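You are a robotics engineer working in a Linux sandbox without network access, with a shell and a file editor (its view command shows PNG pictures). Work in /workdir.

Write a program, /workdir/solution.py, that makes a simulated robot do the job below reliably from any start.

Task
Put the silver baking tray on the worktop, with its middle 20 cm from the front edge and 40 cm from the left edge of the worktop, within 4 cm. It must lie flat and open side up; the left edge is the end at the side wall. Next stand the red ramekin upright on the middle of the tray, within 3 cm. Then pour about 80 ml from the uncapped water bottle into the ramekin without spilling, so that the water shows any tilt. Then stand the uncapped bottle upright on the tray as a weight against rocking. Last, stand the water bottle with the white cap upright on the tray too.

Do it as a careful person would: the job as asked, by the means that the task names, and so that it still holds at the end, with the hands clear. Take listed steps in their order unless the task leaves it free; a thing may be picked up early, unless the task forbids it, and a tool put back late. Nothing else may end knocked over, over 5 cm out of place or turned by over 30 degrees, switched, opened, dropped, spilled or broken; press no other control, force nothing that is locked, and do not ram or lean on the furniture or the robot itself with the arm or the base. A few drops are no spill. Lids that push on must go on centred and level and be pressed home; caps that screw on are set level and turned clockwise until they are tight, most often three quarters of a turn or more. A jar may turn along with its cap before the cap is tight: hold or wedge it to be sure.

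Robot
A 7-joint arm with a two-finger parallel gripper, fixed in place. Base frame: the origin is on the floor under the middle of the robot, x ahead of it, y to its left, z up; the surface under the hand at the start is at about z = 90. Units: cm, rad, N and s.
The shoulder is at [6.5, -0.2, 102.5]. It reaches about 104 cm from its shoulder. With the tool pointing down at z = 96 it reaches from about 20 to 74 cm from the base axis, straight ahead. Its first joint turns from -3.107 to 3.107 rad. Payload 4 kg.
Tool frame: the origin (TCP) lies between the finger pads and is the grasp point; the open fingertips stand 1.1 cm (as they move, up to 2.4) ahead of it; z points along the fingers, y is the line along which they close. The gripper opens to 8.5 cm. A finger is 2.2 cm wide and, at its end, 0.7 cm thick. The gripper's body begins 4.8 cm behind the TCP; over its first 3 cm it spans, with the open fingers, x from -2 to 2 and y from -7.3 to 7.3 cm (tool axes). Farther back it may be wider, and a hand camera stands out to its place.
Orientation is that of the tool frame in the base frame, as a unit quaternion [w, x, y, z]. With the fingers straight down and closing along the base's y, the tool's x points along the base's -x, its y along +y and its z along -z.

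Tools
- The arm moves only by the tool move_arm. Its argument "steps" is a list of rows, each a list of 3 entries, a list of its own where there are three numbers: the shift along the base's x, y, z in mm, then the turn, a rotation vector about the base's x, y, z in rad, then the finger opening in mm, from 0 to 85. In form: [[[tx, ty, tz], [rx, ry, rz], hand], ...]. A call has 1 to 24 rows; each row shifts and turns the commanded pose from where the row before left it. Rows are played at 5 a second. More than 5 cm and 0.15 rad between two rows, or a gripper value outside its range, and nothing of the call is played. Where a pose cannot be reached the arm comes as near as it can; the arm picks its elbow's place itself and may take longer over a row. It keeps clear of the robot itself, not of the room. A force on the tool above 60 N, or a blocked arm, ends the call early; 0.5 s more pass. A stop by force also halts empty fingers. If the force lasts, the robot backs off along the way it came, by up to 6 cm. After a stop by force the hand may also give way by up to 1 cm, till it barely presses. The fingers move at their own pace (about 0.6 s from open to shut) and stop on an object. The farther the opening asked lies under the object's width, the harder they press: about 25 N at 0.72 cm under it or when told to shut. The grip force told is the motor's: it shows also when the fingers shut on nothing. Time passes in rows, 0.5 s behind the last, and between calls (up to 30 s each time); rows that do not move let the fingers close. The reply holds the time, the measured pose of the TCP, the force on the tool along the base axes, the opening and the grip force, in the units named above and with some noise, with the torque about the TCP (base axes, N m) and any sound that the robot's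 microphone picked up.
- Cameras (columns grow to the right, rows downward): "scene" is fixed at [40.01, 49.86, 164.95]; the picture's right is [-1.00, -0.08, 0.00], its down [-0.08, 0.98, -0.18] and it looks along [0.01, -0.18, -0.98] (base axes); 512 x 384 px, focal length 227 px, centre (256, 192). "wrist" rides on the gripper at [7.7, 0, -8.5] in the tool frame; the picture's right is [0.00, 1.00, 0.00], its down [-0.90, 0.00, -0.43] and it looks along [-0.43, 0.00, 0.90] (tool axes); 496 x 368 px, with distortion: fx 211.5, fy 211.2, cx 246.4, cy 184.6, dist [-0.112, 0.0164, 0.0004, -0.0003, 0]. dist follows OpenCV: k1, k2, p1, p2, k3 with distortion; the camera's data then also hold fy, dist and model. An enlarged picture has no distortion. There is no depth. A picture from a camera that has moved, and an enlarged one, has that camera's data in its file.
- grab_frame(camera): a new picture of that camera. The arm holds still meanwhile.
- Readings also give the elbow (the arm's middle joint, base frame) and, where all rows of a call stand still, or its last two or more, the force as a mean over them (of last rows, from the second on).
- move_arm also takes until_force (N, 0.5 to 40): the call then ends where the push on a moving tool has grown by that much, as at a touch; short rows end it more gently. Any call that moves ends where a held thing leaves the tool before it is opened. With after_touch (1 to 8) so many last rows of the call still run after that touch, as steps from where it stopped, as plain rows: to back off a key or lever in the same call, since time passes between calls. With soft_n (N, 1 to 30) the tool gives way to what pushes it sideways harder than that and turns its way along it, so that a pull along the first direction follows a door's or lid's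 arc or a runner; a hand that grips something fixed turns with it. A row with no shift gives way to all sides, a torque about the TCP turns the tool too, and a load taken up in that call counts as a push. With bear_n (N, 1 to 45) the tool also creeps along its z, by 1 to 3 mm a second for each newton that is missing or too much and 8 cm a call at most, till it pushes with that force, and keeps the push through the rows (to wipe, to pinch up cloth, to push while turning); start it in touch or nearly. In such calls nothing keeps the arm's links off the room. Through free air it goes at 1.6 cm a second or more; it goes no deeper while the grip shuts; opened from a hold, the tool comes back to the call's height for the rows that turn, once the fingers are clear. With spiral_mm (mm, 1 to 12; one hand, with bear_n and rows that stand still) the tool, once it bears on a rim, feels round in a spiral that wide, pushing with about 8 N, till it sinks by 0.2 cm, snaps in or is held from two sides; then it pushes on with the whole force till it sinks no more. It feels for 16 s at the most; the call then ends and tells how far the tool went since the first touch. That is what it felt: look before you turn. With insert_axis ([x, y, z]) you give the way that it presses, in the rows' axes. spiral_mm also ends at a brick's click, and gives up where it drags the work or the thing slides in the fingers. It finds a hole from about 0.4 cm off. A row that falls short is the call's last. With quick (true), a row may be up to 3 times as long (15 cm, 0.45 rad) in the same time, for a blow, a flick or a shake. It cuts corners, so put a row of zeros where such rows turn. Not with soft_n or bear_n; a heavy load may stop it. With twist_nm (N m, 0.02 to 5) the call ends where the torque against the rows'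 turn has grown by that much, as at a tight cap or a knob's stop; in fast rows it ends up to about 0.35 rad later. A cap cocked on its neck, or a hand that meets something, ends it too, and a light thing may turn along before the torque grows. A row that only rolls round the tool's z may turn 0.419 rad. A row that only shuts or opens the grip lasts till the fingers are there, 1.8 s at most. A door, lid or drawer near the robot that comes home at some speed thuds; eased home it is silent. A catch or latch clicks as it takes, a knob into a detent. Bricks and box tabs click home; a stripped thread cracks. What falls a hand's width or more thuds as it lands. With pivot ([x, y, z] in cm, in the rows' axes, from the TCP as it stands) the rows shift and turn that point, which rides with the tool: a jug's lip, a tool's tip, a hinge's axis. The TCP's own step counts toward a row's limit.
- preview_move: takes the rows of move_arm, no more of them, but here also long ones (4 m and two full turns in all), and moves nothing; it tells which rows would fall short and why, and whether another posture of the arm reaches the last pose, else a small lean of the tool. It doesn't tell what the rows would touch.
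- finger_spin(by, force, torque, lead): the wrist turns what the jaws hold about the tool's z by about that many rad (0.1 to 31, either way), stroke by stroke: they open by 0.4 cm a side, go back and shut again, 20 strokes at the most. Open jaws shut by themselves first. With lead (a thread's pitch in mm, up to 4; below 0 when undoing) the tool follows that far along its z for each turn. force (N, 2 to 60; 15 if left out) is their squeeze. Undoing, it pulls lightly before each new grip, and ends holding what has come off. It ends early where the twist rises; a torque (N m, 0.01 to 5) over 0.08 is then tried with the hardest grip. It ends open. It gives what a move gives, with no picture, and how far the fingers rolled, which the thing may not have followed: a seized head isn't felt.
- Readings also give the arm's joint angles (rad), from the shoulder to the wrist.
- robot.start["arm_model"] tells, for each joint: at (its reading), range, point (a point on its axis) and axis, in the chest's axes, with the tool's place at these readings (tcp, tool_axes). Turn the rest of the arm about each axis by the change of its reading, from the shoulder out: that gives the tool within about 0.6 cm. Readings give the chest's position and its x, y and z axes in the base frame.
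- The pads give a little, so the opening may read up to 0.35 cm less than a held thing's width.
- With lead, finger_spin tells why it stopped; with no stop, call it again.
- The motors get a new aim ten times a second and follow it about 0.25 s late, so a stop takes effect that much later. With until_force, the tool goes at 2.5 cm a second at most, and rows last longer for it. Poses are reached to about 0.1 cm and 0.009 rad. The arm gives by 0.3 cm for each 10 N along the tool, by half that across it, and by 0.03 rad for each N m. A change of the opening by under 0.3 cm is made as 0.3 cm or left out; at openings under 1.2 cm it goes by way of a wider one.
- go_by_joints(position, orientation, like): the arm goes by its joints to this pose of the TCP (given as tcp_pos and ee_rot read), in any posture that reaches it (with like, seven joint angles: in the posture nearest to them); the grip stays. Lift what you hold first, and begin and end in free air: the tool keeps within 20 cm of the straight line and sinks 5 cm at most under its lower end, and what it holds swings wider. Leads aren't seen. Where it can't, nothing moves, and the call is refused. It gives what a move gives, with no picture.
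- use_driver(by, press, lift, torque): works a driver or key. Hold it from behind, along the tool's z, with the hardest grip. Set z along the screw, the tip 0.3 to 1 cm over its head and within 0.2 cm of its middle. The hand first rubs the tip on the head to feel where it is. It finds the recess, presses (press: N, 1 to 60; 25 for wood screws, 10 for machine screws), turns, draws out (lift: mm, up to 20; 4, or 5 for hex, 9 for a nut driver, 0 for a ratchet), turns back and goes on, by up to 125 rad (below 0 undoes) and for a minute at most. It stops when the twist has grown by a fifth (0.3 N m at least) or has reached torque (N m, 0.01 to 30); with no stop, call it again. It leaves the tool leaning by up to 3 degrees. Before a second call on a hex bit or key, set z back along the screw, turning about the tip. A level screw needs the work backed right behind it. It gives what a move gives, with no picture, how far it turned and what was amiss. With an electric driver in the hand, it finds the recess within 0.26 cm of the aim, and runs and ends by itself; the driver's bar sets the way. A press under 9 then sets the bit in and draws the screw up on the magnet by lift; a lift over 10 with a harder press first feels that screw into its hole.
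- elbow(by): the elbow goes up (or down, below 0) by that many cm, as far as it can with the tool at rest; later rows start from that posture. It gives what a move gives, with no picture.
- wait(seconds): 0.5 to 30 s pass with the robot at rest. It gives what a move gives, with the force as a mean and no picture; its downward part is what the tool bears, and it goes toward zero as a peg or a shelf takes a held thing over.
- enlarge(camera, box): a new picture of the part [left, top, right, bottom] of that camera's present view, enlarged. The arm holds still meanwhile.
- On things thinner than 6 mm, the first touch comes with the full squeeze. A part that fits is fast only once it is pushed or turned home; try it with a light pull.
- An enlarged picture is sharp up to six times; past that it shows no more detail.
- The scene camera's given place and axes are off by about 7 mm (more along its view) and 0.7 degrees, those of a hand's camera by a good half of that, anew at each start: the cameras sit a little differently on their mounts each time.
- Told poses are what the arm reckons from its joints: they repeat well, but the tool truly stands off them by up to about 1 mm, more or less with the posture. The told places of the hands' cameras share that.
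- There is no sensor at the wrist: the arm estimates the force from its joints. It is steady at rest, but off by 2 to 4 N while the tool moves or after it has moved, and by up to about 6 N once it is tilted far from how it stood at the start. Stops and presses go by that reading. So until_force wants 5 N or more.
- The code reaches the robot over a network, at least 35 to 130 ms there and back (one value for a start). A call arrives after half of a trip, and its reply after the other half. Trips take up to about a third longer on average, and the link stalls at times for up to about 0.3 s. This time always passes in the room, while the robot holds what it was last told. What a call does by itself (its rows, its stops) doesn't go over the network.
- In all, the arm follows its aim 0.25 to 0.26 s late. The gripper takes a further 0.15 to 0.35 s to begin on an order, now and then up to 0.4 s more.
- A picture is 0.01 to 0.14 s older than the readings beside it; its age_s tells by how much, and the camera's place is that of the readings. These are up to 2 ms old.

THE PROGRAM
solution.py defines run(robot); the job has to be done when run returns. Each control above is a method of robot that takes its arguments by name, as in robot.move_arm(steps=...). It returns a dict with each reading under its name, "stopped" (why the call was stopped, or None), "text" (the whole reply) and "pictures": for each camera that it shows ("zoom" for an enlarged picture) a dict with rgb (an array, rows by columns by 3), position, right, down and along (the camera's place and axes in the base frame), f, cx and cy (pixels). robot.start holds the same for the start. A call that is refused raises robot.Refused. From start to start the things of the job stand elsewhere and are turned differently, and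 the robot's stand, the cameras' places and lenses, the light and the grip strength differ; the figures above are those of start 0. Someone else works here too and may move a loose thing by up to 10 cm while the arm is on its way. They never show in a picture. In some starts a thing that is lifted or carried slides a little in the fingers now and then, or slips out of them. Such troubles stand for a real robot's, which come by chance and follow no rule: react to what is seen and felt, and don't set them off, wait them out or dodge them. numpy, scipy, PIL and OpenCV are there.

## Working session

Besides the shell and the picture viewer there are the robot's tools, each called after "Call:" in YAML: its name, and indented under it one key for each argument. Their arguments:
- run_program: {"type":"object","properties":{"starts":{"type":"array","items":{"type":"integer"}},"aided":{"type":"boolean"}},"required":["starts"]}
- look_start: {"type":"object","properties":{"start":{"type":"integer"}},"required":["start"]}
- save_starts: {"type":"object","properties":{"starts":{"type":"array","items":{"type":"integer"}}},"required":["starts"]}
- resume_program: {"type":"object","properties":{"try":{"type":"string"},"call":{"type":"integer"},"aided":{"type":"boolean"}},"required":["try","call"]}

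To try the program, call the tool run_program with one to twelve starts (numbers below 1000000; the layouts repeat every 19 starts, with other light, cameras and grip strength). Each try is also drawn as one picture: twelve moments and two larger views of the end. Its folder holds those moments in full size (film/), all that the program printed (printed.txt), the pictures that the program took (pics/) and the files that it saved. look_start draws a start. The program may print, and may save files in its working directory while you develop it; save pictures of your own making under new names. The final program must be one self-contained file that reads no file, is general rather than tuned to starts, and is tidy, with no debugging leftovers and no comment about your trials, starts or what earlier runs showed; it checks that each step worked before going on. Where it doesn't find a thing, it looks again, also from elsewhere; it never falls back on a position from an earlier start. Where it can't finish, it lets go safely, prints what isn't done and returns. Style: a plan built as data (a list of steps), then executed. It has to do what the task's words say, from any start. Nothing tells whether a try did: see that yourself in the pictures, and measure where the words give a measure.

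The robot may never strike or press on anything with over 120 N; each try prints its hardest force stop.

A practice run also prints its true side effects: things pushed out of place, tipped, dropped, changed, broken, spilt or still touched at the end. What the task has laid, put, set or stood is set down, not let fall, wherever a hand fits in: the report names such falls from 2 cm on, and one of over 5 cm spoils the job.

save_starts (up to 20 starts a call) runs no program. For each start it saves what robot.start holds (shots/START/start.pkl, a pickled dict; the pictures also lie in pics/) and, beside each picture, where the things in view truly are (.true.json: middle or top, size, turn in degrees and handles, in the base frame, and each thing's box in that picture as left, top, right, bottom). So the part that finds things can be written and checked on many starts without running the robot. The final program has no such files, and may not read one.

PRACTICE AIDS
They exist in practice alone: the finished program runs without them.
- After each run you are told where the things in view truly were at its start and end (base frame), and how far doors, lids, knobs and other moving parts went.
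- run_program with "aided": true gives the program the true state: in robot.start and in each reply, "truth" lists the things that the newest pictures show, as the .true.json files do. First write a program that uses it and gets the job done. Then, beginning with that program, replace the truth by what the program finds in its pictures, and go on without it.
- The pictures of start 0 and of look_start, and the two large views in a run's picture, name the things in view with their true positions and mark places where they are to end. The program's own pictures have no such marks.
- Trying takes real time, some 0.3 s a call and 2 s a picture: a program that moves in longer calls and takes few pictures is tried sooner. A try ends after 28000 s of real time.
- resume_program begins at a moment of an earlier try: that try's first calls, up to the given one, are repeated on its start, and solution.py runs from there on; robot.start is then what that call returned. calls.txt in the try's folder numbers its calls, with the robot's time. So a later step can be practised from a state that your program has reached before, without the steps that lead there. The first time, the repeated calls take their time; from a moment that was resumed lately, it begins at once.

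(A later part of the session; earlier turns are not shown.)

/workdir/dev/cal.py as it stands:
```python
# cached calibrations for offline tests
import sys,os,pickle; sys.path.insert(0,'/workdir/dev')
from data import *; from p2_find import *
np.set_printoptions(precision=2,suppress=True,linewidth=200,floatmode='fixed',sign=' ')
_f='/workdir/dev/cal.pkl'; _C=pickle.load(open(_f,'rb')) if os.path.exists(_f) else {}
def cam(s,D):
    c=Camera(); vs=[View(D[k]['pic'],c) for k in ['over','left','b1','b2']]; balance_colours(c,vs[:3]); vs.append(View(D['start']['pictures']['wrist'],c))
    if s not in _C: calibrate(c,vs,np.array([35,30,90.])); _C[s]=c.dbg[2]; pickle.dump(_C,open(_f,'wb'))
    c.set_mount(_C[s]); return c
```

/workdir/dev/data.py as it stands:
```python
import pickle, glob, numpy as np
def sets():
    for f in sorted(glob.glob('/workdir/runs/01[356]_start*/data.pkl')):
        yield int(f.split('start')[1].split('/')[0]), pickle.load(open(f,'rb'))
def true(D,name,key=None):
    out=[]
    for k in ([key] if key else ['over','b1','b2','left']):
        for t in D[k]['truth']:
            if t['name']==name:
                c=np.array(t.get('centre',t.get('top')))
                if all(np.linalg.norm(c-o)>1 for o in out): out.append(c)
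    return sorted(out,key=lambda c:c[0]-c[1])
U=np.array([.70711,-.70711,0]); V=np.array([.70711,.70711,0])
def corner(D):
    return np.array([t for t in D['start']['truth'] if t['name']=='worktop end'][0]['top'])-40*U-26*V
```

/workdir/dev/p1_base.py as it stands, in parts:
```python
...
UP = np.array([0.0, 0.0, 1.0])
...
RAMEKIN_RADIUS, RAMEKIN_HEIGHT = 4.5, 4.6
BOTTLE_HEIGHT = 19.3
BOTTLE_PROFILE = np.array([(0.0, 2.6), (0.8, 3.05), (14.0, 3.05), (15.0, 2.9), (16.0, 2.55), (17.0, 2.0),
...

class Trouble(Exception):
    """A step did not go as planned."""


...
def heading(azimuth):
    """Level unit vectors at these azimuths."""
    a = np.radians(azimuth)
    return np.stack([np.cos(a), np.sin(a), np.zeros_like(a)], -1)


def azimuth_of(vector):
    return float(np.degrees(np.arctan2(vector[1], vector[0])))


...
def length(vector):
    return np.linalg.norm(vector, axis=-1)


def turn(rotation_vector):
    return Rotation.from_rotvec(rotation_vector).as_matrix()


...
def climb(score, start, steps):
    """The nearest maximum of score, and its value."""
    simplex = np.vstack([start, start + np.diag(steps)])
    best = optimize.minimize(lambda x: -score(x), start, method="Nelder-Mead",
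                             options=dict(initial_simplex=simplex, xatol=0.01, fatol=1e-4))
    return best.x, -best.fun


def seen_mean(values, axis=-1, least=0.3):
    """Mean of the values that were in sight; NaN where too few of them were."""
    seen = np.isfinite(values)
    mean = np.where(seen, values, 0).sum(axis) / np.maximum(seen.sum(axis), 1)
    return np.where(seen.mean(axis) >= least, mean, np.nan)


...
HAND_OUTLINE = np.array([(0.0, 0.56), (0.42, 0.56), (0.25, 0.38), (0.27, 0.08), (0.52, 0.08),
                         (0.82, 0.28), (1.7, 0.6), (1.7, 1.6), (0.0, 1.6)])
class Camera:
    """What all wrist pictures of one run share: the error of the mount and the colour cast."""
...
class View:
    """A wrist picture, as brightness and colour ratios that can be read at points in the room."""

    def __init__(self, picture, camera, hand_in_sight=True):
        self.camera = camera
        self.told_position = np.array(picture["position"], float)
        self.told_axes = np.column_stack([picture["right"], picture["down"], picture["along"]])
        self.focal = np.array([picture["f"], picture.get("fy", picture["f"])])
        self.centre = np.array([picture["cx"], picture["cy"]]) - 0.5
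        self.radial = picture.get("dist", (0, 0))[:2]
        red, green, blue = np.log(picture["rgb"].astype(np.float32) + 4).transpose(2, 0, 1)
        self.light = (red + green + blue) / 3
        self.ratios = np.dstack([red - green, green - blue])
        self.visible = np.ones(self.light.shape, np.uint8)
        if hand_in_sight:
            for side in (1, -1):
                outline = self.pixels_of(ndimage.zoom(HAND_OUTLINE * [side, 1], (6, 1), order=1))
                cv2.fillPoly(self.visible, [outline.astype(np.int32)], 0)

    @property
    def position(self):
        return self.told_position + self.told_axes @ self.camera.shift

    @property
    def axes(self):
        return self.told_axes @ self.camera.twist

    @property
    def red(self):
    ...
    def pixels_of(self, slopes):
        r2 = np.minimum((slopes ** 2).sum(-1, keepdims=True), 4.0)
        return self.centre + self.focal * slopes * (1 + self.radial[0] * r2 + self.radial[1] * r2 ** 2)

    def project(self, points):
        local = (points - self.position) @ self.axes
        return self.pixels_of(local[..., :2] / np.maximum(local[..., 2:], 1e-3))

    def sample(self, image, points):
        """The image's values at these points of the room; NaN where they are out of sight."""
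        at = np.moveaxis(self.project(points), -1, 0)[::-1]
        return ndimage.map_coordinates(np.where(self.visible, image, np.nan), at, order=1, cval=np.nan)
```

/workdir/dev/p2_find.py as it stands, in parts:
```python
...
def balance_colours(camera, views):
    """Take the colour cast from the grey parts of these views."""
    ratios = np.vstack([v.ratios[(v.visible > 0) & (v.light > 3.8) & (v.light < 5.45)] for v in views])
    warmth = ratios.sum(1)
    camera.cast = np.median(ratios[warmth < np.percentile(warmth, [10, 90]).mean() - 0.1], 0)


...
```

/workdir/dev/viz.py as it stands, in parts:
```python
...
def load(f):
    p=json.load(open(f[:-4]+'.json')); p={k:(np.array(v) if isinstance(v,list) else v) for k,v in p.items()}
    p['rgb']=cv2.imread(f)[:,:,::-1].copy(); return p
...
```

View /workdir/dev/t.png

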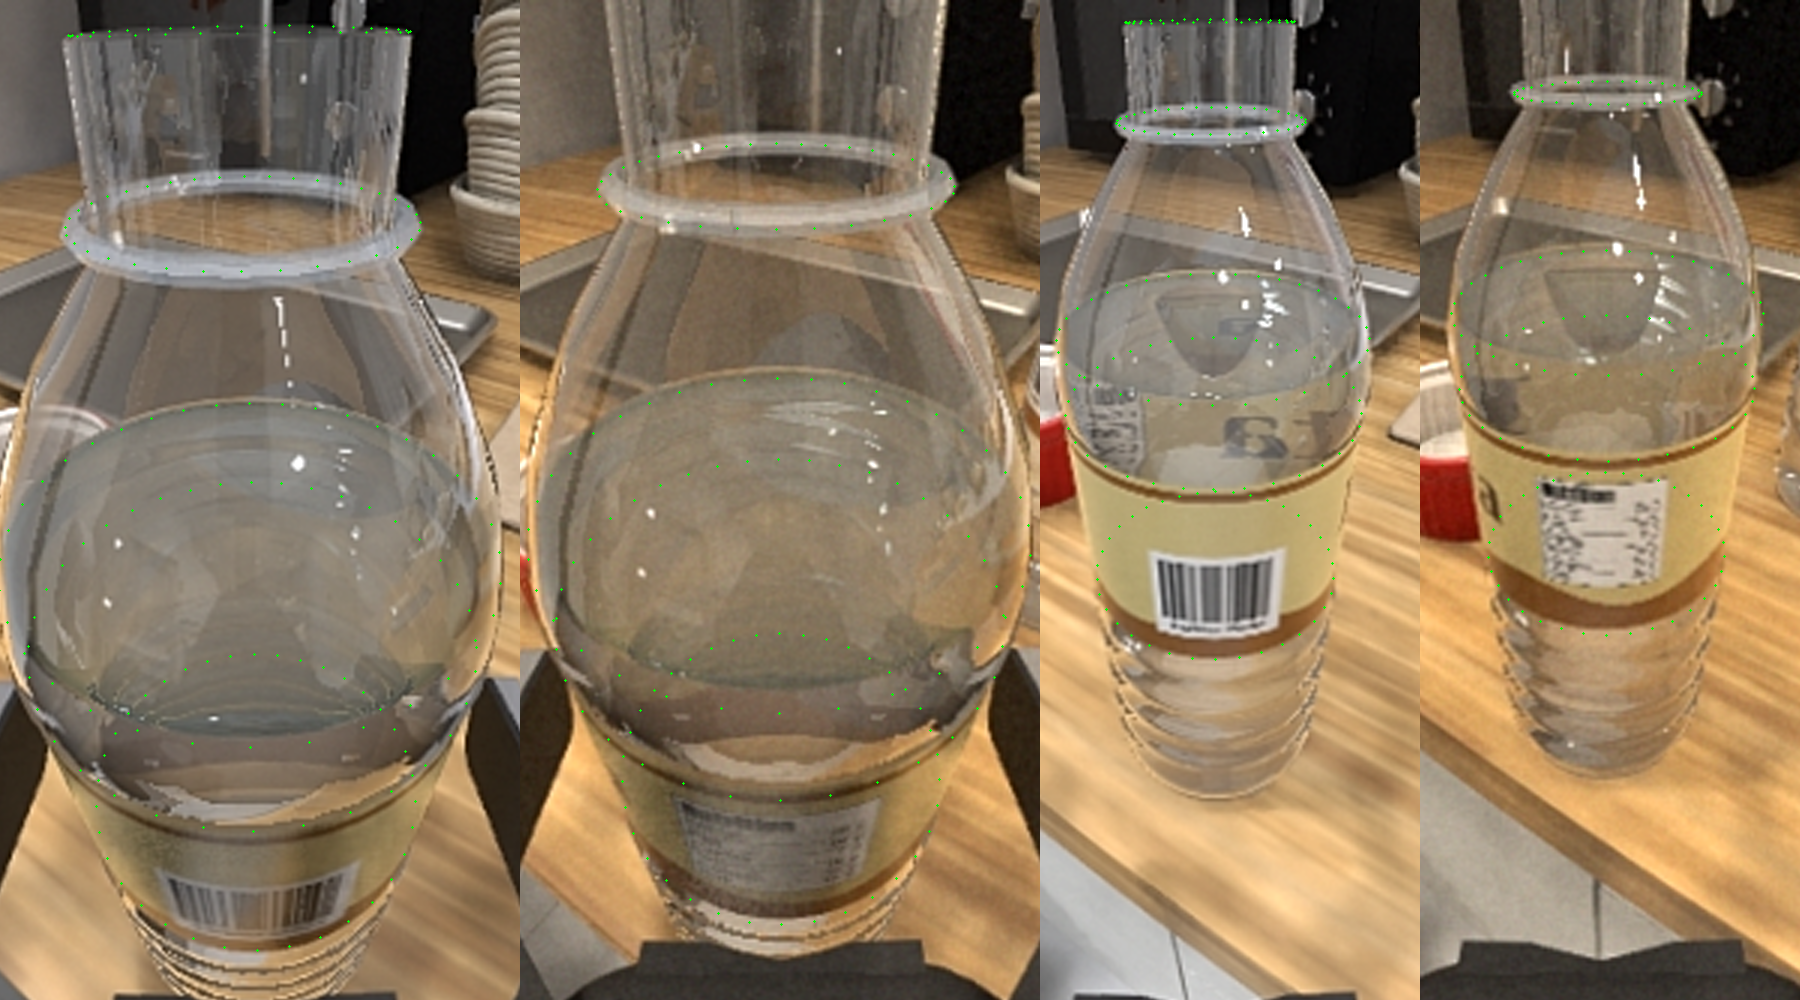

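```bash
cd /workdir/dev; python3 - <<'E'
s=open('p1_base.py').read()
a=s.index('BOTTLE_HEIGHT'); b=s.index('class Trouble')
s=s[:a]+'''BOTTLE_HEIGHT, BOTTLE_RADIUS = 19.3, 3.15
BOTTLE_PROFILE = np.array([(0.0, 2.6), (0.8, 3.0), (14.0, 3.0), (15.0, 2.85), (16.0, 2.5), (17.0, 1.95),
                           (17.7, 1.4), (18.1, 1.25), (19.3, 1.25)])     # (height, radius)
NECK_RING, LABEL_LINE = (17.95, 1.42), (12.65, 2.98)                     # (height, radius)


'''+s[b:]
open('p1_base.py','w').write(s)
E
cat >> p2_find.py <<'E'


def find_held_bottle(view, foot, axis, closing):
    """Foot and axis of the bottle in the fingers, from its neck ring and its label's brown line.

    foot and axis tell where it is expected, closing is the line along which the fingers close.
    Returns None if the ring is not in sight.
    """
    bluish = cv2.GaussianBlur(0.4 * view.light - np.where(view.light > 3.6, view.red + view.yellow, 0), (0, 0), 1)
    brown = cv2.GaussianBlur(view.red - 0.4 * view.light, (0, 0), 0.8)

    def ridge(image, middles, axis, radius, span, width):
        """How far the image stands out along the near part of circles round the axis."""
        back = np.cross(axis, closing)
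        back = back * np.sign(back @ (view.position - foot))
        angles = np.radians(np.linspace(-span, span, 25))[:, None]
        arc = middles[..., None, :] + radius * (np.cos(angles) * back + np.sin(angles) * closing)
        on, above, below = (view.sample(image, arc + shift * axis) for shift in (0, width, -width))
        return np.nan_to_num(seen_mean(np.clip(on - np.maximum(above, below), -0.1, 0.15), least=0.8))

    def ring(middles):
        return ridge(bluish, middles, axis, NECK_RING[1], 100, 0.25)

    frame = np.array([axis, np.cross(closing, axis), closing])
    shifts = np.stack(np.meshgrid(np.arange(-4, 1, 0.08), np.arange(-1.5, 1.6, 0.2), [-0.2, 0, 0.2]), -1)
    guesses = foot + NECK_RING[0] * axis + shifts.reshape(-1, 3) @ frame
    neck, score = climb(ring, guesses[ring(guesses).argmax()], [0.05, 0.05, 0.05])
    leaning = [turn(closing * np.radians(lean)) @ axis for lean in np.arange(-15, 15, 0.2)]
    lines = [ridge(brown, neck + a * (LABEL_LINE[0] - NECK_RING[0]), a, LABEL_LINE[1], 45, 0.25) for a in leaning]
    axis = leaning[np.argmax(lines)]
    find_held_bottle.dbg = (score, max(lines))  #DEV
    return (neck - NECK_RING[0] * axis, axis) if score > 0.02 else None


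def water_level(view, foot, axis):
    """The water's height in a bottle that is held about upright, from the far edge of its surface."""
    heights = np.arange(9.0, 17.0, 0.02)
    radii = np.interp(heights, *BOTTLE_PROFILE.T) - 0.08
    far_side = heading(azimuth_of(foot - view.position) + np.arange(-55.0, 56.0, 2.0))
    edges = (foot + heights[:, None] * axis)[:, None] + radii[:, None, None] * far_side
    warmth = np.nan_to_num(view.sample(2 * view.red + view.yellow, edges))
    warmth = ndimage.uniform_filter1d(warmth, 5, axis=1)
    drop = np.percentile(ndimage.gaussian_filter1d(warmth, 4, axis=0, order=1), 35, axis=1)
    water_level.dbg = (heights, drop)  #DEV
    return heights[drop.argmax()]
E
cat > c10.py <<'E'
import time; from cal import *; import viz
def show(tag,v,b,R,ax=UP):
    t=time.time(); r=find_held_bottle(v,b,ax,R[:,1]); t=time.time()-t
    if r is None: print(tag,None,find_held_bottle.dbg,end=' '); return
    f,a=r; d=np.cross(R[:,1],ax); L=water_level(v,f,a); h,dr=water_level.dbg; sec=dr[abs(h-L)>.4].max()
    print(tag,'neck',np.array([ax,d,R[:,1]])@(f+17.95*a-b-17.95*ax),'lean %4.1f'%np.degrees(a@d),'sc %.3f %.3f'%find_held_bottle.dbg,'L %.2f (%.0f/%.0f)'%(L,1e4*dr.max(),1e4*sec),end=' ')
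for s,D in sets():
    c=cam(s,D); print(s,end=' ')
    for k in('grip','held'):
        d=D[k]; show(k[0],View(d['pic'],c,False),d['p']-9.0*UP,d['R'])
    print()
c=Camera(); c.cast=np.array([.05,.07],'f')
for n in(98,114,130,154,162,168,173,178):
    p=viz.load('../runs/009_start0/pics/%03d_wrist.png'%n); v=View(p,c,False); A=v.axes
    y=A[:,0]; z=.902*A[:,2]-.431*A[:,1]; R=np.c_[np.cross(y,z),y,z]; tcp=v.position-R@[7.7,0,-8.5]; ax=R@[np.cos(.314),0,-np.sin(.314)]
    show(n,v,tcp-9*ax,R,ax); print()
E
time python3 c10.py
```

```text
38 g neck [ 0.02 -1.60 -0.26] lean -12.1 sc 0.150 0.003 L 14.12 (127/22) h neck [-0.00 -1.53 -0.20] lean 14.1 sc 0.149 -0.006 L 13.24 (129/41) 
39 g neck [-0.43 -1.33  0.14] lean -13.9 sc 0.139 0.005 L 14.48 (105/56) h neck [-0.45 -1.44  0.07] lean -4.8 sc 0.140 0.013 L 14.20 (136/30) 
40 g neck [-0.01 -0.50  0.15] lean -4.0 sc 0.105 0.095 L 14.64 (175/29) h neck [ 0.01 -0.35  0.15] lean -2.6 sc 0.109 0.093 L 14.66 (134/20) 
41 g neck [ 0.23  0.10  0.17] lean  1.0 sc 0.133 0.088 L 14.56 (109/34) h neck [-0.19 -1.15  0.04] lean -10.7 sc 0.135 0.031 L 14.62 (130/25) 
42 g neck [-0.35 -1.61 -0.17] lean  5.4 sc 0.141 -0.002 L 13.94 (128/20) h neck [-0.29 -1.34 -0.09] lean -13.1 sc 0.141 0.021 L 14.48 (126/21) 
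43 g neck [-0.87 -1.51 -0.04] lean  7.0 sc 0.143 -0.006 L 13.94 (98/40) h neck [-0.56 -0.31  0.02] lean -3.6 sc 0.137 0.077 L 14.62 (102/40) 
44 g neck [-0.07 -0.14 -0.01] lean -2.4 sc 0.116 0.116 L 14.62 (92/32) h neck [-0.04 -0.04 -0.02] lean -1.0 sc 0.119 0.112 L 14.56 (68/40) 
45 g neck [ 0.03 -0.06  0.03] lean -1.4 sc 0.132 0.093 L 14.56 (121/31) h neck [-2.06 -0.27  0.01] lean -4.8 sc 0.098 0.038 L 14.70 (154/39) 
46 g neck [-0.10 -1.14  0.21] lean -10.3 sc 0.133 0.019 L 14.56 (161/86) h neck [ 0.25  0.10  0.23] lean  0.4 sc 0.137 0.123 L 14.60 (86/29) 
47 g neck [-0.19 -0.31 -0.13] lean -2.6 sc 0.139 0.127 L 14.58 (118/55) h neck [-0.19 -0.28 -0.17] lean -2.2 sc 0.137 0.096 L 14.58 (89/32) 
48 g neck [-0.16 -0.12 -0.01] lean -2.8 sc 0.119 0.091 L 14.62 (117/34) h neck [-0.13 -0.02  0.04] lean -1.2 sc 0.124 0.121 L 14.56 (125/30) 
49 g neck [-0.42 -1.58  0.20] lean 11.7 sc 0.134 -0.003 L 13.44 (100/63) h neck [-0.39 -1.55  0.22] lean 10.7 sc 0.133 -0.005 L 13.48 (76/48) 
50 g neck [-0.03 -0.29  0.03] lean -2.4 sc 0.139 0.116 L 14.52 (132/57) h neck [-0.06 -0.15  0.00] lean -0.6 sc 0.139 0.091 L 14.54 (114/41) 
51 g neck [-0.18  0.09  0.02] lean -1.6 sc 0.115 0.120 L 14.64 (193/26) h neck [-2.73 -0.09  0.05] lean -3.8 sc 0.099 0.031 L 14.88 (84/39) 
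52 g neck [-0.35 -0.10 -0.16] lean -2.6 sc 0.111 0.097 L 14.64 (132/27) h neck [-0.33 -0.09 -0.12] lean -2.4 sc 0.115 0.093 L 14.58 (100/16) 
53 g neck [-0.07  0.02 -0.07] lean  0.4 sc 0.145 0.114 L 14.52 (121/50) h neck [-0.06  0.11  0.07] lean  1.2 sc 0.146 0.096 L 14.54 (98/25) 
54 g neck [-0.18 -0.12 -0.06] lean -2.8 sc 0.131 0.065 L 14.58 (206/33) h neck [-0.55 -1.44 -0.00] lean -14.8 sc 0.129 0.009 L 14.52 (195/30) 
55 g neck [-0.01 -0.14 -0.02] lean -1.2 sc 0.137 0.119 L 14.54 (93/39) h neck [-0.00 -0.15 -0.04] lean -1.2 sc 0.137 0.123 L 14.56 (116/54) 
56 g neck [-0.03  0.12  0.02] lean -2.4 sc 0.132 0.121 L 14.62 (114/33) h neck [-0.33 -0.72  0.01] lean -14.6 sc 0.128 0.059 L 14.72 (117/23) 
98 neck [ 0.23 -0.93  0.38] lean -9.9 sc 0.119 0.063 L 14.66 (439/14) 
114 neck [ 0.06 -1.67  0.33] lean -14.8 sc 0.128 -0.001 L 15.96 (46/46) 
130 neck [ 0.19 -1.23  0.19] lean  5.8 sc 0.127 -0.003 L 15.12 (5/5) 
154 neck [ 0.26 -0.64  0.24] lean -5.0 sc 0.136 0.085 L 10.92 (67/16) 
162 neck [ 0.21 -0.97  0.35] lean -10.5 sc 0.121 0.060 L 12.06 (302/47) 
168 neck [ 0.24 -0.86  0.37] lean -8.8 sc 0.118 0.060 L 12.00 (243/34) 
173 neck [ 0.06 -1.88  0.38] lean  8.0 sc 0.128 -0.006 L 9.98 (202/93) 
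178 neck [ 0.14 -1.45  0.31] lean -11.5 sc 0.126 0.007 L 11.92 (340/77) 
real	0m7.818s
user	0m7.455s
sys	0m0.507s
```

```bash
cd /workdir/dev; python3 - <<'E'
s=open('p2_find.py').read()
a=s.index('def find_held_bottle'); b=s.index('def water_level')
s=s[:a]+'''def find_held_bottle(view, foot, axis, closing):
    """Foot and axis of the bottle in the fingers, from its neck ring and its label's brown line.

    foot and axis tell where it is expected, closing is the line along which the fingers close.
    Returns None if the bottle is not in sight there.
    """
    bluish = cv2.GaussianBlur(0.4 * view.light - np.where(view.light > 3.6, view.red + view.yellow, 0), (0, 0), 0.8)
    brown = cv2.GaussianBlur(view.red - 0.4 * view.light, (0, 0), 0.8)
    back = np.cross(axis, closing)
    back *= np.sign(back @ (view.position - foot))

    def placed(fit):
        """fit: the neck ring's shift along axis, back and closing, and the lean about it in rad."""
        lean = fit[..., 3:]
        leaning = np.cos(lean) * axis + np.sin(lean) * back
        neck = foot + NECK_RING[0] * axis + fit[..., :3] @ np.array([axis, back, closing])
        return neck - NECK_RING[0] * leaning, leaning, np.cos(lean) * back - np.sin(lean) * axis

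    def stands_out(image, fit, hoop, span, side, inner, outer):
        """The image's fall from within a thin hoop round the bottle to one side of its outline."""
        base, leaning, facing = (v[..., None, :] for v in placed(fit))
        angles = np.radians(np.linspace(-span, span, 1 + span // 4))[:, None]
        outward = np.cos(angles) * facing + np.sin(angles) * closing
        points = base + hoop[0] * leaning + hoop[1] * outward
        normals = np.cross(np.cross(leaning, outward), view.position - points)
        normals *= side * np.sign(((view.position - points) * leaning).sum(-1))[..., None] / length(normals)[..., None]
        fall = view.sample(image, points + inner * normals) - view.sample(image, points + outer * normals)
        return np.nan_to_num(seen_mean(np.tanh(fall / 0.15), least=0.8))

    def ring(fit):
        return (stands_out(bluish, fit, NECK_RING, 140, 1, 0.06, 0.18)
                + 0.5 * stands_out(bluish, fit, NECK_RING, 60, -1, 0.06, 0.18))

    def line(fit):
        return sum(stands_out(brown, fit, LABEL_LINE, 44, side, 0, 0.13) for side in (1, -1))

    shifts = np.meshgrid(np.arange(-4, 1, 0.08), np.arange(-1.5, 1.6, 0.15), [-0.3, -0.15, 0, 0.15, 0.3], 0)
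    guesses = np.stack(shifts, -1).reshape(-1, 4)
    fit, _ = climb(ring, guesses[ring(guesses).argmax()], [0.05, 0.05, 0.05, 0])
    guesses = fit + np.arange(-0.3, 0.3, 0.004)[:, None] * [0, 0, 0, 1]
    fit, _ = climb(lambda f: ring(f) + 0.5 * line(f), guesses[line(guesses).argmax()], [0.03, 0.03, 0.03, 0.005])
    find_held_bottle.dbg = (ring(fit), line(fit))  #DEV
    return placed(fit)[:2] if ring(fit) > 0.4 else None


'''+s[b:]
open('p2_find.py','w').write(s)
E
sed -i 's/sc %.3f %.3f/sc %.2f %.2f/' c10.py; time python3 c10.py
```

```text
38 g neck [-0.05 -1.11 -0.04] lean -5.7 sc 1.29 0.44 L 14.28 (148/15) h neck [-0.06 -1.31 -0.15] lean -7.8 sc 1.17 0.29 L 14.26 (149/20) 
39 g neck [-0.21 -0.49  0.10] lean -1.5 sc 1.25 0.68 L 14.34 (110/40) h neck [-0.38 -0.72  0.06] lean -4.3 sc 0.95 0.87 L 14.46 (124/22) 
40 g neck [ 0.06 -0.34  0.12] lean -2.0 sc 1.35 1.19 L 14.60 (173/33) h neck [ 0.04 -0.29  0.12] lean -2.1 sc 1.36 1.19 L 14.60 (133/21) 
41 g neck [ 0.17 -0.10  0.13] lean -1.2 sc 1.31 1.10 L 14.60 (112/33) h neck [ 0.15  0.00  0.12] lean -0.8 sc 1.30 1.02 L 14.58 (135/31) 
42 g neck [-0.03 -0.14 -0.02] lean -1.7 sc 1.23 1.40 L 14.58 (113/26) h neck [-0.24 -0.59  0.00] lean -7.3 sc 1.17 1.35 L 14.70 (114/28) 
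43 g neck [-0.65 -0.35 -0.00] lean -4.3 sc 0.92 1.22 L 14.66 (130/38) h neck [-0.52 -0.16 -0.03] lean -1.6 sc 1.26 1.24 L 14.60 (104/42) 
44 g neck [-0.04 -0.11 -0.01] lean -2.1 sc 1.37 1.25 L 14.60 (92/31) h neck [-0.09 -0.16 -0.02] lean -2.4 sc 1.37 1.19 L 14.58 (68/41) 
45 g neck [ 0.00 -0.12  0.03] lean -2.0 sc 1.29 1.02 L 14.60 (121/29) h neck [-1.93 -0.06  0.01] lean -2.2 sc 1.38 0.95 L 14.62 (149/39) 
46 g neck [ 0.03 -0.49  0.25] lean -6.5 sc 0.89 1.32 L 14.66 (163/69) h neck [-0.08 -0.69  0.27] lean -9.4 sc 1.27 1.30 L 14.80 (89/49) 
47 g neck [-0.17 -0.25 -0.09] lean -1.7 sc 1.32 1.43 L 14.58 (124/55) h neck [-0.17 -0.24 -0.15] lean -1.6 sc 1.28 1.22 L 14.56 (88/35) 
48 g neck [-0.14 -0.04  0.02] lean -1.9 sc 1.35 1.24 L 14.60 (115/38) h neck [-0.15 -0.08  0.02] lean -2.0 sc 1.35 1.18 L 14.60 (129/30) 
49 g neck [-0.14 -0.22 -0.03] lean -3.9 sc 1.02 1.32 L 15.84 (120/110) h neck [-0.13 -0.31  0.00] lean -4.9 sc 0.98 1.34 L 14.46 (101/97) 
50 g neck [-0.17 -1.02 -0.04] lean -13.9 sc 0.49 1.05 L 14.54 (126/93) h neck [-0.08 -0.38  0.06] lean -3.8 sc 1.02 1.33 L 14.52 (116/41) 
51 g neck [-0.16  0.09  0.01] lean -1.7 sc 1.40 1.20 L 14.64 (190/26) h neck [-2.53  0.12  0.06] lean -1.4 sc 1.38 1.06 L 14.66 (81/37) 
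52 g neck [-0.30 -0.04 -0.11] lean -1.9 sc 1.34 1.13 L 14.60 (124/26) h neck [-0.31 -0.05 -0.11] lean -2.0 sc 1.36 1.03 L 14.56 (96/16) 
53 g neck [-0.10 -0.28 -0.01] lean -4.0 sc 1.04 1.21 L 14.52 (124/43) h neck [-0.08 -0.23  0.07] lean -3.6 sc 1.01 1.21 L 14.56 (96/26) 
54 g None (np.float64(0.17402570777469212), np.float64(1.1094715197881064)) h neck [-0.31 -0.37 -0.01] lean -5.5 sc 0.86 0.95 L 14.66 (198/32) 
55 g neck [-0.41 -0.96 -0.03] lean -11.5 sc 1.30 1.03 L 14.84 (87/42) h neck [-0.04 -0.21 -0.03] lean -1.9 sc 1.34 1.24 L 14.60 (114/56) 
56 g neck [-0.03  0.15 -0.01] lean -2.3 sc 1.28 1.31 L 14.62 (112/29) h neck [-0.03  0.20  0.07] lean -1.4 sc 1.30 1.21 L 14.62 (120/30) 
98 neck [ 0.13 -0.74  0.29] lean -5.4 sc 0.79 1.31 L 14.76 (451/20) 
114 neck [ 0.14 -0.73  0.29] lean -5.3 sc 0.80 1.19 L 16.26 (45/40) 
130 neck [ 0.14 -0.77  0.30] lean -5.8 sc 0.96 1.30 L 11.54 (33/15) 
154 None (np.float64(0.14318402939372593), np.float64(1.1723819573720298)) 
162 neck [ 0.07 -0.90  0.34] lean -8.0 sc 0.85 1.10 L 12.10 (297/55) 
168 neck [ 0.11 -0.80  0.29] lean -6.3 sc 0.84 1.18 L 12.00 (273/57) 
173 neck [ 0.11 -0.79  0.30] lean -6.1 sc 0.84 1.24 L 12.06 (280/71) 
178 neck [ 0.11 -0.80  0.30] lean -6.2 sc 0.93 1.25 L 12.08 (333/79) 
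real	0m34.305s
user	0m32.904s
sys	0m1.528s
```

```bash
cd /workdir/dev; python3 - <<'E'
s=open('p1_base.py').read()
a=s.index('        red, green, blue = np.log('); b=s.index('    @property\n    def position')
s=s[:a]+'''        logs = np.log(picture["rgb"].astype(np.float32) + 4)
        if mask_hand:
            for side in (1, -1):
                outline = self.pixels_of(ndimage.zoom(HAND_OUTLINE * [side, 1], (6, 1), order=1))
                cv2.fillPoly(logs, [outline.astype(np.int32)], (np.nan,) * 3)
        self.light = logs.mean(2)
        self.ratios = -np.diff(logs, axis=2)

'''+s[b:]
s=s.replace("hand_in_sight=True","mask_hand=True")
a=s.index('    def sample(self')
s=s[:a]+'''    def sample(self, image, points):
        """The image's values at these points of the room; NaN where they are out of sight."""
        return read_pixels(image, self.project(points))


def read_pixels(image, pixels):
    return ndimage.map_coordinates(image, np.moveaxis(pixels, -1, 0)[::-1], order=1, cval=np.nan)
'''
open('p1_base.py','w').write(s)
s=open('p2_find.py').read()
s=s.replace("(v.visible > 0) & ","")
a=s.index('def find_held_bottle'); b=s.index('def water_level')
s=s[:a]+'''def find_held_bottle(view, foot, axis, closing):
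    """Foot and axis of the bottle in the fingers, from its neck ring and its label's brown line.

    foot and axis tell where it is expected, closing is the line along which the fingers close.
    Returns None if the bottle is not in sight there.
    """
    bluish = cv2.GaussianBlur(0.4 * view.light - np.where(view.light > 3.6, view.red + view.yellow, 0), (0, 0), 0.8)
    brown = cv2.GaussianBlur(view.red - 0.4 * view.light, (0, 0), 0.8)
    back = np.cross(axis, closing)
    back *= np.sign(back @ (view.position - foot))
    compass = heading(np.arange(7.5, 360, 15))[:, :2]

    def hoop(middles, radius, angles):
        angles = np.radians(angles)[:, None]
        return middles[..., None, :] + radius * (np.cos(angles) * back + np.sin(angles) * closing)

    def ridge(image, middles, radius, width):
        """How far the image stands out along the near side of a thin hoop."""
        arc = hoop(middles, radius, np.arange(-45.0, 46.0, 5.0))
        on, above, below = (view.sample(image, arc + shift * axis) for shift in (0, width, -width))
        return np.nan_to_num(seen_mean(np.tanh((on - np.maximum(above, below)) / 0.15), least=0.8))

    def ring(necks):
        """The near side of the ring, and the fall across its outline, which tells its distance."""
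        pixels = view.project(hoop(necks, NECK_RING[1], np.arange(0.0, 360.0, 10.0)))
        outermost = np.take_along_axis(pixels, (pixels @ compass.T).argmax(-2)[..., None], -2)
        per_cm = compass * view.focal / ((necks - view.position) @ view.axes[:, 2])[..., None, None]
        fall = read_pixels(bluish, outermost + 0.06 * per_cm) - read_pixels(bluish, outermost + 0.17 * per_cm)
        outline = np.nan_to_num(seen_mean(np.tanh(fall / 0.15), least=0.8))
        return outline + 0.5 * ridge(bluish, necks, NECK_RING[1], 0.24)

    shifts = np.meshgrid(np.arange(-4, 1, 0.06), np.arange(-1.6, 1.7, 0.2), np.arange(-0.4, 0.41, 0.1))
    guesses = foot + NECK_RING[0] * axis + np.stack(shifts, -1).reshape(-1, 3) @ np.array([axis, back, closing])
    neck, score = climb(ring, guesses[ring(guesses).argmax()], [0.05, 0.05, 0.05])
    leans = np.arange(-0.3, 0.3, 0.003)[:, None]
    axes = np.cos(leans) * axis + np.sin(leans) * back
    line = ridge(brown, neck + axes * (LABEL_LINE[0] - NECK_RING[0]), LABEL_LINE[1], 0.25)
    axis = axes[ndimage.gaussian_filter1d(line, 2).argmax()]
    find_held_bottle.dbg = (score, line.max())  #DEV
    return (neck - NECK_RING[0] * axis, axis) if score > 0.4 else None


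'''+s[b:]
open('p2_find.py','w').write(s)
E
time python3 c10.py
```

```text
38 g neck [ 0.02 -1.46 -0.09] lean -8.6 sc 1.34 0.02 L 14.12 (143/22) h neck [ 0.00 -1.53 -0.17] lean 14.3 sc 1.38 0.04 L 13.22 (132/36) 
39 g neck [-0.24 -0.71  0.09] lean  9.9 sc 1.39 -0.02 L 13.80 (121/42) h neck [-0.24 -0.70  0.05] lean  3.8 sc 1.38 0.08 L 14.06 (135/11) 
40 g neck [ 0.05 -0.42  0.13] lean -2.6 sc 1.39 0.55 L 14.58 (174/32) h neck [ 0.01 -0.39  0.13] lean -2.7 sc 1.42 0.53 L 14.60 (134/22) 
41 g neck [ 0.17 -0.22  0.13] lean -2.4 sc 1.43 0.60 L 14.58 (110/32) h neck [ 0.13 -0.14  0.13] lean -2.2 sc 1.44 0.57 L 14.56 (135/31) 
42 g neck [-0.04 -0.40 -0.05] lean -4.1 sc 1.34 0.50 L 14.52 (114/23) h neck [-0.05 -0.38  0.02] lean -4.0 sc 1.34 0.62 L 14.54 (107/33) 
43 g neck [-0.56 -0.38 -0.01] lean -4.1 sc 1.42 0.69 L 14.54 (132/39) h neck [-0.55 -0.43 -0.05] lean -4.1 sc 1.40 0.71 L 14.56 (103/42) 
44 g neck [-0.05 -0.20  0.01] lean -2.6 sc 1.44 0.63 L 14.60 (88/33) h neck [-0.18 -0.50 -0.04] lean -5.3 sc 1.45 0.60 L 14.54 (64/41) 
45 g neck [ 0.00 -0.24  0.02] lean -3.1 sc 1.35 0.49 L 14.54 (122/30) h neck [-1.96 -0.08 -0.00] lean -2.2 sc 1.44 0.17 L 14.64 (158/39) 
46 g neck [ 0.21 -0.22  0.17] lean -2.7 sc 1.44 0.69 L 14.54 (141/51) h neck [ 0.20 -0.20  0.21] lean -2.7 sc 1.42 0.74 L 14.60 (88/30) 
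47 g neck [-0.16 -0.36 -0.11] lean -2.7 sc 1.43 0.77 L 14.54 (120/57) h neck [-0.20 -0.33 -0.14] lean -2.2 sc 1.40 0.65 L 14.56 (87/37) 
48 g neck [-0.18 -0.22 -0.01] lean -3.4 sc 1.40 0.44 L 14.60 (114/34) h neck [-0.14 -0.10  0.03] lean -1.9 sc 1.45 0.68 L 14.56 (129/29) 
49 g neck [-0.17 -0.25 -0.01] lean -3.3 sc 1.24 0.71 L 15.86 (116/101) h neck [-0.20 -0.56 -0.01] lean -6.3 sc 1.28 0.51 L 15.40 (109/100) 
50 g neck [-0.02 -0.47  0.07] lean -4.0 sc 1.31 0.74 L 14.48 (131/66) h neck [-0.06 -0.41  0.05] lean -3.3 sc 1.31 0.73 L 14.48 (115/42) 
51 g neck [-0.25 -0.23  0.00] lean -4.5 sc 1.45 0.68 L 14.62 (194/26) h neck [-2.55  0.11  0.03] lean -1.5 sc 1.35 0.13 L 14.72 (99/36) 
52 g neck [-0.37 -0.28 -0.12] lean -4.0 sc 1.43 0.50 L 14.60 (132/27) h neck [-0.36 -0.29 -0.10] lean -4.1 sc 1.43 0.51 L 14.54 (101/18) 
53 g neck [-0.08 -0.40 -0.07] lean -4.3 sc 1.30 0.63 L 14.46 (123/59) h neck [-0.07 -0.38  0.08] lean -4.3 sc 1.38 0.50 L 14.48 (96/27) 
54 g neck [-0.18 -0.27 -0.05] lean -4.1 sc 1.42 0.42 L 14.54 (205/34) h neck [-0.21 -0.32 -0.05] lean -4.3 sc 1.37 0.42 L 14.54 (194/33) 
55 g neck [-0.02 -0.33 -0.02] lean -2.9 sc 1.44 0.71 L 14.54 (91/43) h neck [-0.03 -0.32 -0.04] lean -2.7 sc 1.46 0.72 L 14.54 (115/54) 
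56 g neck [-0.05  0.03 -0.01] lean -2.9 sc 1.46 0.70 L 14.60 (111/30) h neck [-0.04  0.09  0.08] lean -2.2 sc 1.45 0.64 L 14.62 (120/31) 
98 neck [ 0.26 -0.77  0.30] lean -5.0 sc 1.04 0.53 L 14.60 (449/21) 
114 neck [ 0.31 -0.36  0.37] lean -1.2 sc 1.01 0.15 L 11.74 (31/24) 
130 neck [ 0.26 -0.70  0.29] lean -4.3 sc 1.30 0.51 L 11.28 (35/15) 
154 neck [ 0.25 -0.77  0.28] lean -5.0 sc 1.27 0.58 L 10.72 (65/18) 
162 neck [ 0.26 -0.76  0.30] lean -5.0 sc 1.05 0.54 L 11.84 (312/69) 
168 neck [ 0.27 -0.77  0.30] lean -5.1 sc 0.95 0.52 L 11.82 (269/57) 
173 neck [ 0.27 -0.76  0.30] lean -4.8 sc 0.91 0.54 L 11.86 (278/73) 
178 neck [ 0.27 -0.80  0.32] lean -5.5 sc 1.02 0.45 L 11.90 (327/77) 
real	0m18.595s
user	0m15.409s
sys	0m3.265s
```

```bash
cd /workdir/dev; python3 - <<'E'
s=open('p1_base.py').read()
s=s.replace("(17.95, 1.42), (12.65, 2.98)","(17.95, 1.45), (12.7, 2.95)")
open('p1_base.py','w').write(s)
s=open('p2_find.py').read()
s=s.replace("outermost + 0.06 * per_cm) - read_pixels(bluish, outermost + 0.17 * per_cm)","outermost + 0.07 * per_cm) - read_pixels(bluish, outermost + 0.15 * per_cm)").replace("np.tanh(fall / 0.15)","np.tanh(fall / 0.25)")
s=s.replace("np.arange(-55.0, 56.0, 2.0)","np.arange(-70.0, 71.0, 2.0)").replace("order=1), 35, axis=1)","order=1), 30, axis=1)")
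open('p2_find.py','w').write(s)
E
time python3 c10.py | tail -n +3
```

```text
40 g neck [-0.02 -0.58  0.14] lean -4.6 sc 1.22 0.55 L 14.62 (164/24) h neck [-0.02 -0.49  0.13] lean -4.3 sc 1.26 0.56 L 14.60 (119/19) 
41 g neck [ 0.15 -0.30  0.14] lean -3.8 sc 1.34 0.61 L 14.58 (106/17) h neck [ 0.12 -0.19  0.13] lean -3.3 sc 1.29 0.58 L 14.56 (94/23) 
42 g neck [-0.05 -0.43 -0.04] lean -5.1 sc 1.19 0.55 L 14.52 (88/14) h neck [-0.05 -0.40  0.03] lean -4.8 sc 1.18 0.64 L 14.56 (92/21) 
43 g neck [-0.56 -0.40 -0.02] lean -5.0 sc 1.28 0.68 L 14.54 (140/26) h neck [-0.56 -0.46 -0.05] lean -5.1 sc 1.25 0.70 L 14.56 (102/34) 
44 g neck [-0.08 -0.29 -0.00] lean -4.1 sc 1.33 0.67 L 14.60 (92/30) h neck [-0.16 -0.46 -0.04] lean -5.5 sc 1.34 0.59 L 14.58 (67/39) 
45 g neck [ 0.00 -0.37  0.02] lean -5.1 sc 1.24 0.48 L 14.54 (134/17) h neck [-2.02 -0.22 -0.00] lean -4.1 sc 1.27 0.17 L 14.68 (136/37) 
46 g neck [ 0.18 -0.34  0.19] lean -4.5 sc 1.31 0.72 L 14.56 (121/26) h neck [ 0.19 -0.28  0.22] lean -4.1 sc 1.28 0.73 L 14.60 (83/21) 
47 g neck [-0.18 -0.49 -0.12] lean -4.6 sc 1.30 0.77 L 14.54 (121/35) h neck [-0.21 -0.48 -0.15] lean -4.5 sc 1.29 0.61 L 14.54 (87/31) 
48 g neck [-0.18 -0.24  0.02] lean -4.1 sc 1.31 0.68 L 14.56 (99/25) h neck [-0.18 -0.25  0.03] lean -4.0 sc 1.34 0.67 L 14.56 (102/26) 
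49 g neck [-0.20 -0.42  0.03] lean -5.8 sc 1.16 0.52 L 14.48 (99/26) h neck [-0.18 -0.47 -0.04] lean -5.8 sc 1.17 0.67 L 14.46 (92/26) 
50 g neck [-0.08 -0.52  0.09] lean -5.0 sc 1.16 0.72 L 14.54 (125/30) h neck [-0.08 -0.56  0.07] lean -5.5 sc 1.12 0.73 L 14.48 (112/34) 
51 g neck [-0.22 -0.15  0.02] lean -4.3 sc 1.35 0.69 L 14.60 (134/21) h neck [-2.66 -0.04  0.04] lean -3.3 sc 1.14 0.13 L 14.76 (62/36) 
52 g neck [-0.34 -0.24 -0.12] lean -4.1 sc 1.29 0.47 L 14.58 (96/23) h neck [-0.36 -0.27 -0.08] lean -4.5 sc 1.33 0.45 L 14.60 (82/18) 
53 g neck [-0.09 -0.50 -0.06] lean -6.0 sc 1.09 0.69 L 14.44 (132/28) h neck [-0.08 -0.48  0.08] lean -6.0 sc 1.15 0.56 L 14.48 (99/12) 
54 g neck [-0.18 -0.32 -0.05] lean -5.1 sc 1.22 0.43 L 14.52 (150/28) h neck [-0.20 -0.37 -0.05] lean -5.5 sc 1.16 0.42 L 14.56 (131/27) 
55 g neck [-0.04 -0.45 -0.01] lean -5.0 sc 1.35 0.71 L 14.52 (94/32) h neck [-0.06 -0.42 -0.04] lean -4.3 sc 1.36 0.72 L 14.56 (110/43) 
56 g neck [-0.06 -0.03 -0.00] lean -4.1 sc 1.38 0.71 L 14.58 (100/27) h neck [-0.05  0.01  0.08] lean -3.8 sc 1.32 0.70 L 14.58 (89/22) 
98 neck [ 0.25 -0.87  0.30] lean -6.9 sc 0.76 0.50 L 14.54 (347/14) 
114 neck [ 0.49  0.42  0.08] lean  5.7 sc 0.91 0.14 L 9.38 (1/1) 
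130 neck [ 0.25 -0.81  0.29] lean -6.0 sc 1.12 0.50 L 10.96 (4/2) 
154 neck [ 0.25 -0.86  0.29] lean -6.7 sc 1.01 0.55 L 10.88 (58/11) 
162 neck [ 0.25 -0.87  0.30] lean -6.9 sc 0.76 0.52 L 11.86 (279/28) 
168 neck [ 0.26 -0.88  0.30] lean -7.0 sc 0.66 0.51 L 11.86 (250/7) 
173 neck [ 0.25 -0.87  0.30] lean -6.7 sc 0.62 0.51 L 11.90 (243/55) 
178 neck [ 0.26 -0.88  0.31] lean -7.0 sc 0.77 0.47 L 11.92 (293/38) 
real	0m16.041s
user	0m13.504s
sys	0m2.691s
```

```bash
cd /workdir/dev; sed -i 's/(17.95, 1.45), (12.7, 2.95)/(17.92, 1.37), (12.6, 2.98)/' p1_base.py; python3 c10.py | tail -n +3
```

```text
40 g neck [ 0.11 -0.27  0.13] lean -1.0 sc 1.24 0.53 L 14.54 (156/25) h neck [ 0.10 -0.17  0.12] lean -0.5 sc 1.28 0.52 L 14.52 (113/18) 
41 g neck [ 0.24  0.01  0.16] lean  0.0 sc 1.34 0.58 L 14.54 (109/19) h neck [ 0.21  0.12  0.15] lean  0.5 sc 1.30 0.55 L 14.52 (90/25) 
42 g neck [ 0.02 -0.15 -0.00] lean -1.4 sc 1.19 0.64 L 14.50 (89/19) h neck [ 0.02 -0.10  0.07] lean -0.9 sc 1.17 0.53 L 14.52 (93/22) 
43 g neck [-0.49 -0.11  0.01] lean -1.0 sc 1.27 0.71 L 14.52 (136/35) h neck [-0.49 -0.17 -0.03] lean -1.2 sc 1.25 0.72 L 14.54 (105/39) 
44 g neck [ 0.03  0.01  0.01] lean -0.3 sc 1.34 0.64 L 14.54 (93/27) h neck [-0.05 -0.16 -0.03] lean -1.9 sc 1.35 0.63 L 14.52 (66/39) 
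45 g neck [ 0.06 -0.04  0.01] lean -1.0 sc 1.19 0.47 L 14.54 (140/16) h neck [-1.84  0.06 -0.00] lean -0.9 sc 1.28 0.14 L 14.56 (136/36) 
46 g neck [ 0.26 -0.03  0.17] lean -0.7 sc 1.32 0.70 L 14.54 (118/26) h neck [ 0.27  0.01  0.20] lean -0.5 sc 1.29 0.72 L 14.54 (83/24) 
47 g neck [-0.12 -0.16 -0.12] lean -0.5 sc 1.29 0.76 L 14.52 (119/34) h neck [-0.12 -0.15 -0.15] lean -0.3 sc 1.29 0.62 L 14.50 (86/29) 
48 g neck [-0.09  0.03  0.01] lean -0.9 sc 1.32 0.61 L 14.52 (97/20) h neck [-0.08  0.04  0.03] lean -0.3 sc 1.34 0.66 L 14.50 (101/16) 
49 g neck [-0.08 -0.13 -0.01] lean -2.2 sc 1.17 0.69 L 14.40 (93/17) h neck [-0.12 -0.21 -0.05] lean -2.4 sc 1.16 0.71 L 14.48 (92/21) 
50 g neck [ 0.02 -0.24  0.06] lean -1.4 sc 1.18 0.76 L 14.48 (130/34) h neck [-0.02 -0.28  0.06] lean -1.7 sc 1.18 0.74 L 14.46 (111/34) 
51 g neck [-0.10  0.17  0.02] lean -0.5 sc 1.35 0.68 L 14.56 (125/15) h neck [-2.41  0.27  0.03] lean  0.0 sc 1.15 0.15 L 14.54 (55/35) 
52 g neck [-0.26  0.01 -0.15] lean -1.0 sc 1.31 0.53 L 14.52 (107/22) h neck [-0.25  0.01 -0.09] lean -1.0 sc 1.34 0.48 L 14.52 (82/18) 
53 g neck [-0.04 -0.19 -0.06] lean -1.9 sc 1.14 0.69 L 14.44 (137/31) h neck [-0.02 -0.18  0.08] lean -2.1 sc 1.19 0.53 L 14.48 (100/15) 
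54 g neck [-0.11 -0.04 -0.06] lean -1.7 sc 1.23 0.42 L 14.48 (143/28) h neck [-0.14 -0.10 -0.07] lean -1.9 sc 1.18 0.40 L 14.52 (130/28) 
55 g neck [ 0.05 -0.11 -0.01] lean -0.7 sc 1.35 0.69 L 14.48 (99/30) h neck [ 0.03 -0.09 -0.04] lean -0.3 sc 1.35 0.71 L 14.52 (110/43) 
56 g neck [ 0.02  0.28  0.02] lean -0.3 sc 1.38 0.75 L 14.54 (93/28) h neck [ 0.03  0.32  0.10] lean  0.2 sc 1.33 0.51 L 14.54 (87/22) 
98 neck [ 0.32 -0.54  0.29] lean -2.4 sc 0.76 0.60 L 14.52 (346/17) 
114 neck [ 0.54  0.70  0.08] lean  8.9 sc 0.92 0.14 L 9.12 (3/1) 
130 neck [ 0.32 -0.48  0.28] lean -1.7 sc 1.13 0.54 L 10.08 (5/4) 
154 neck [ 0.31 -0.53  0.28] lean -2.2 sc 1.02 0.59 L 10.44 (43/10) 
162 neck [ 0.32 -0.53  0.29] lean -2.4 sc 0.76 0.60 L 11.76 (283/33) 
168 neck [ 0.33 -0.55  0.29] lean -2.6 sc 0.66 0.58 L 11.76 (250/11) 
173 neck [ 0.32 -0.52  0.28] lean -2.2 sc 0.62 0.59 L 11.80 (251/57) 
178 neck [ 0.33 -0.54  0.30] lean -2.6 sc 0.76 0.56 L 11.80 (289/30) 
```

```bash
cd /workdir/dev; cat > c11.py <<'E'
from cal import *; import viz
H=np.arange(.15,19.3,.02); Rr=np.interp(H,*BOTTLE_PROFILE.T)-.06
def vol(level): return np.interp(level,H,np.cumsum(np.pi*Rr**2)*.02)
def held(th,head=0):
    t=np.radians(th); s=np.clip(((19.3-H)*np.cos(t)-Rr[-1]*np.sin(t)+head)/np.sin(t)/Rr,-1,1)
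    return (Rr**2*(np.pi/2+np.arcsin(s)+s*np.sqrt(1-s*s))).sum()*.02
print(vol(14.52),vol(11.78))
for th in range(66,86,2): print(th,[round(held(th,h)) for h in(0,.2,.4)])
# ramekin
rows=[]
for n in(99,163):
    p=viz.load('../runs/009_start0/pics/%03d_zoom.png'%n); print({k:v for k,v in p.items() if k in('f','position')})
c=Camera()
p=viz.load('../runs/009_start0/pics/169_zoom.png'); v=View(p,c,False)
K=2; im=cv2.resize(p['rgb'][:,:,::-1],None,fx=K,fy=K,interpolation=cv2.INTER_CUBIC)
red=np.clip(v.red-v.yellow,0,.8); circ=heading(np.arange(0,360,4.))
m,sc=climb(lambda x:np.nansum(v.sample(red,x+4.4*circ)-v.sample(red,x+4.1*circ)),np.array([23.9,56.5,95.]),[.3,.3,.3]); print(m,sc)
for dz,r,col in((0,4.2,(0,255,0)),(-2,3.8,(255,0,0)),(-2.5,3.75,(255,0,255)),(-4,3.6,(0,255,255))):
    for q in (v.project(m+dz*UP+r*circ)+.5)*K: cv2.circle(im,(int(q[0]),int(q[1])),1,col,-1)
cv2.imwrite('t.png',im[:600,300:])
E
python3 c11.py
```

```text
388.43349276657136 314.41549522659903
66 [405, 413, 420]
68 [398, 406, 414]
70 [388, 397, 406]
72 [376, 387, 397]
74 [362, 374, 385]
76 [343, 357, 370]
78 [318, 335, 350]
80 [286, 305, 323]
82 [251, 271, 290]
84 [215, 235, 255]
{'position': array([  40.01,   49.86,  164.95]), 'f': 1077.1}
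{'position': array([  40.01,   49.86,  164.95]), 'f': 2194.9}
[ 24.00  56.82  95.32] 21.926063537597656
```

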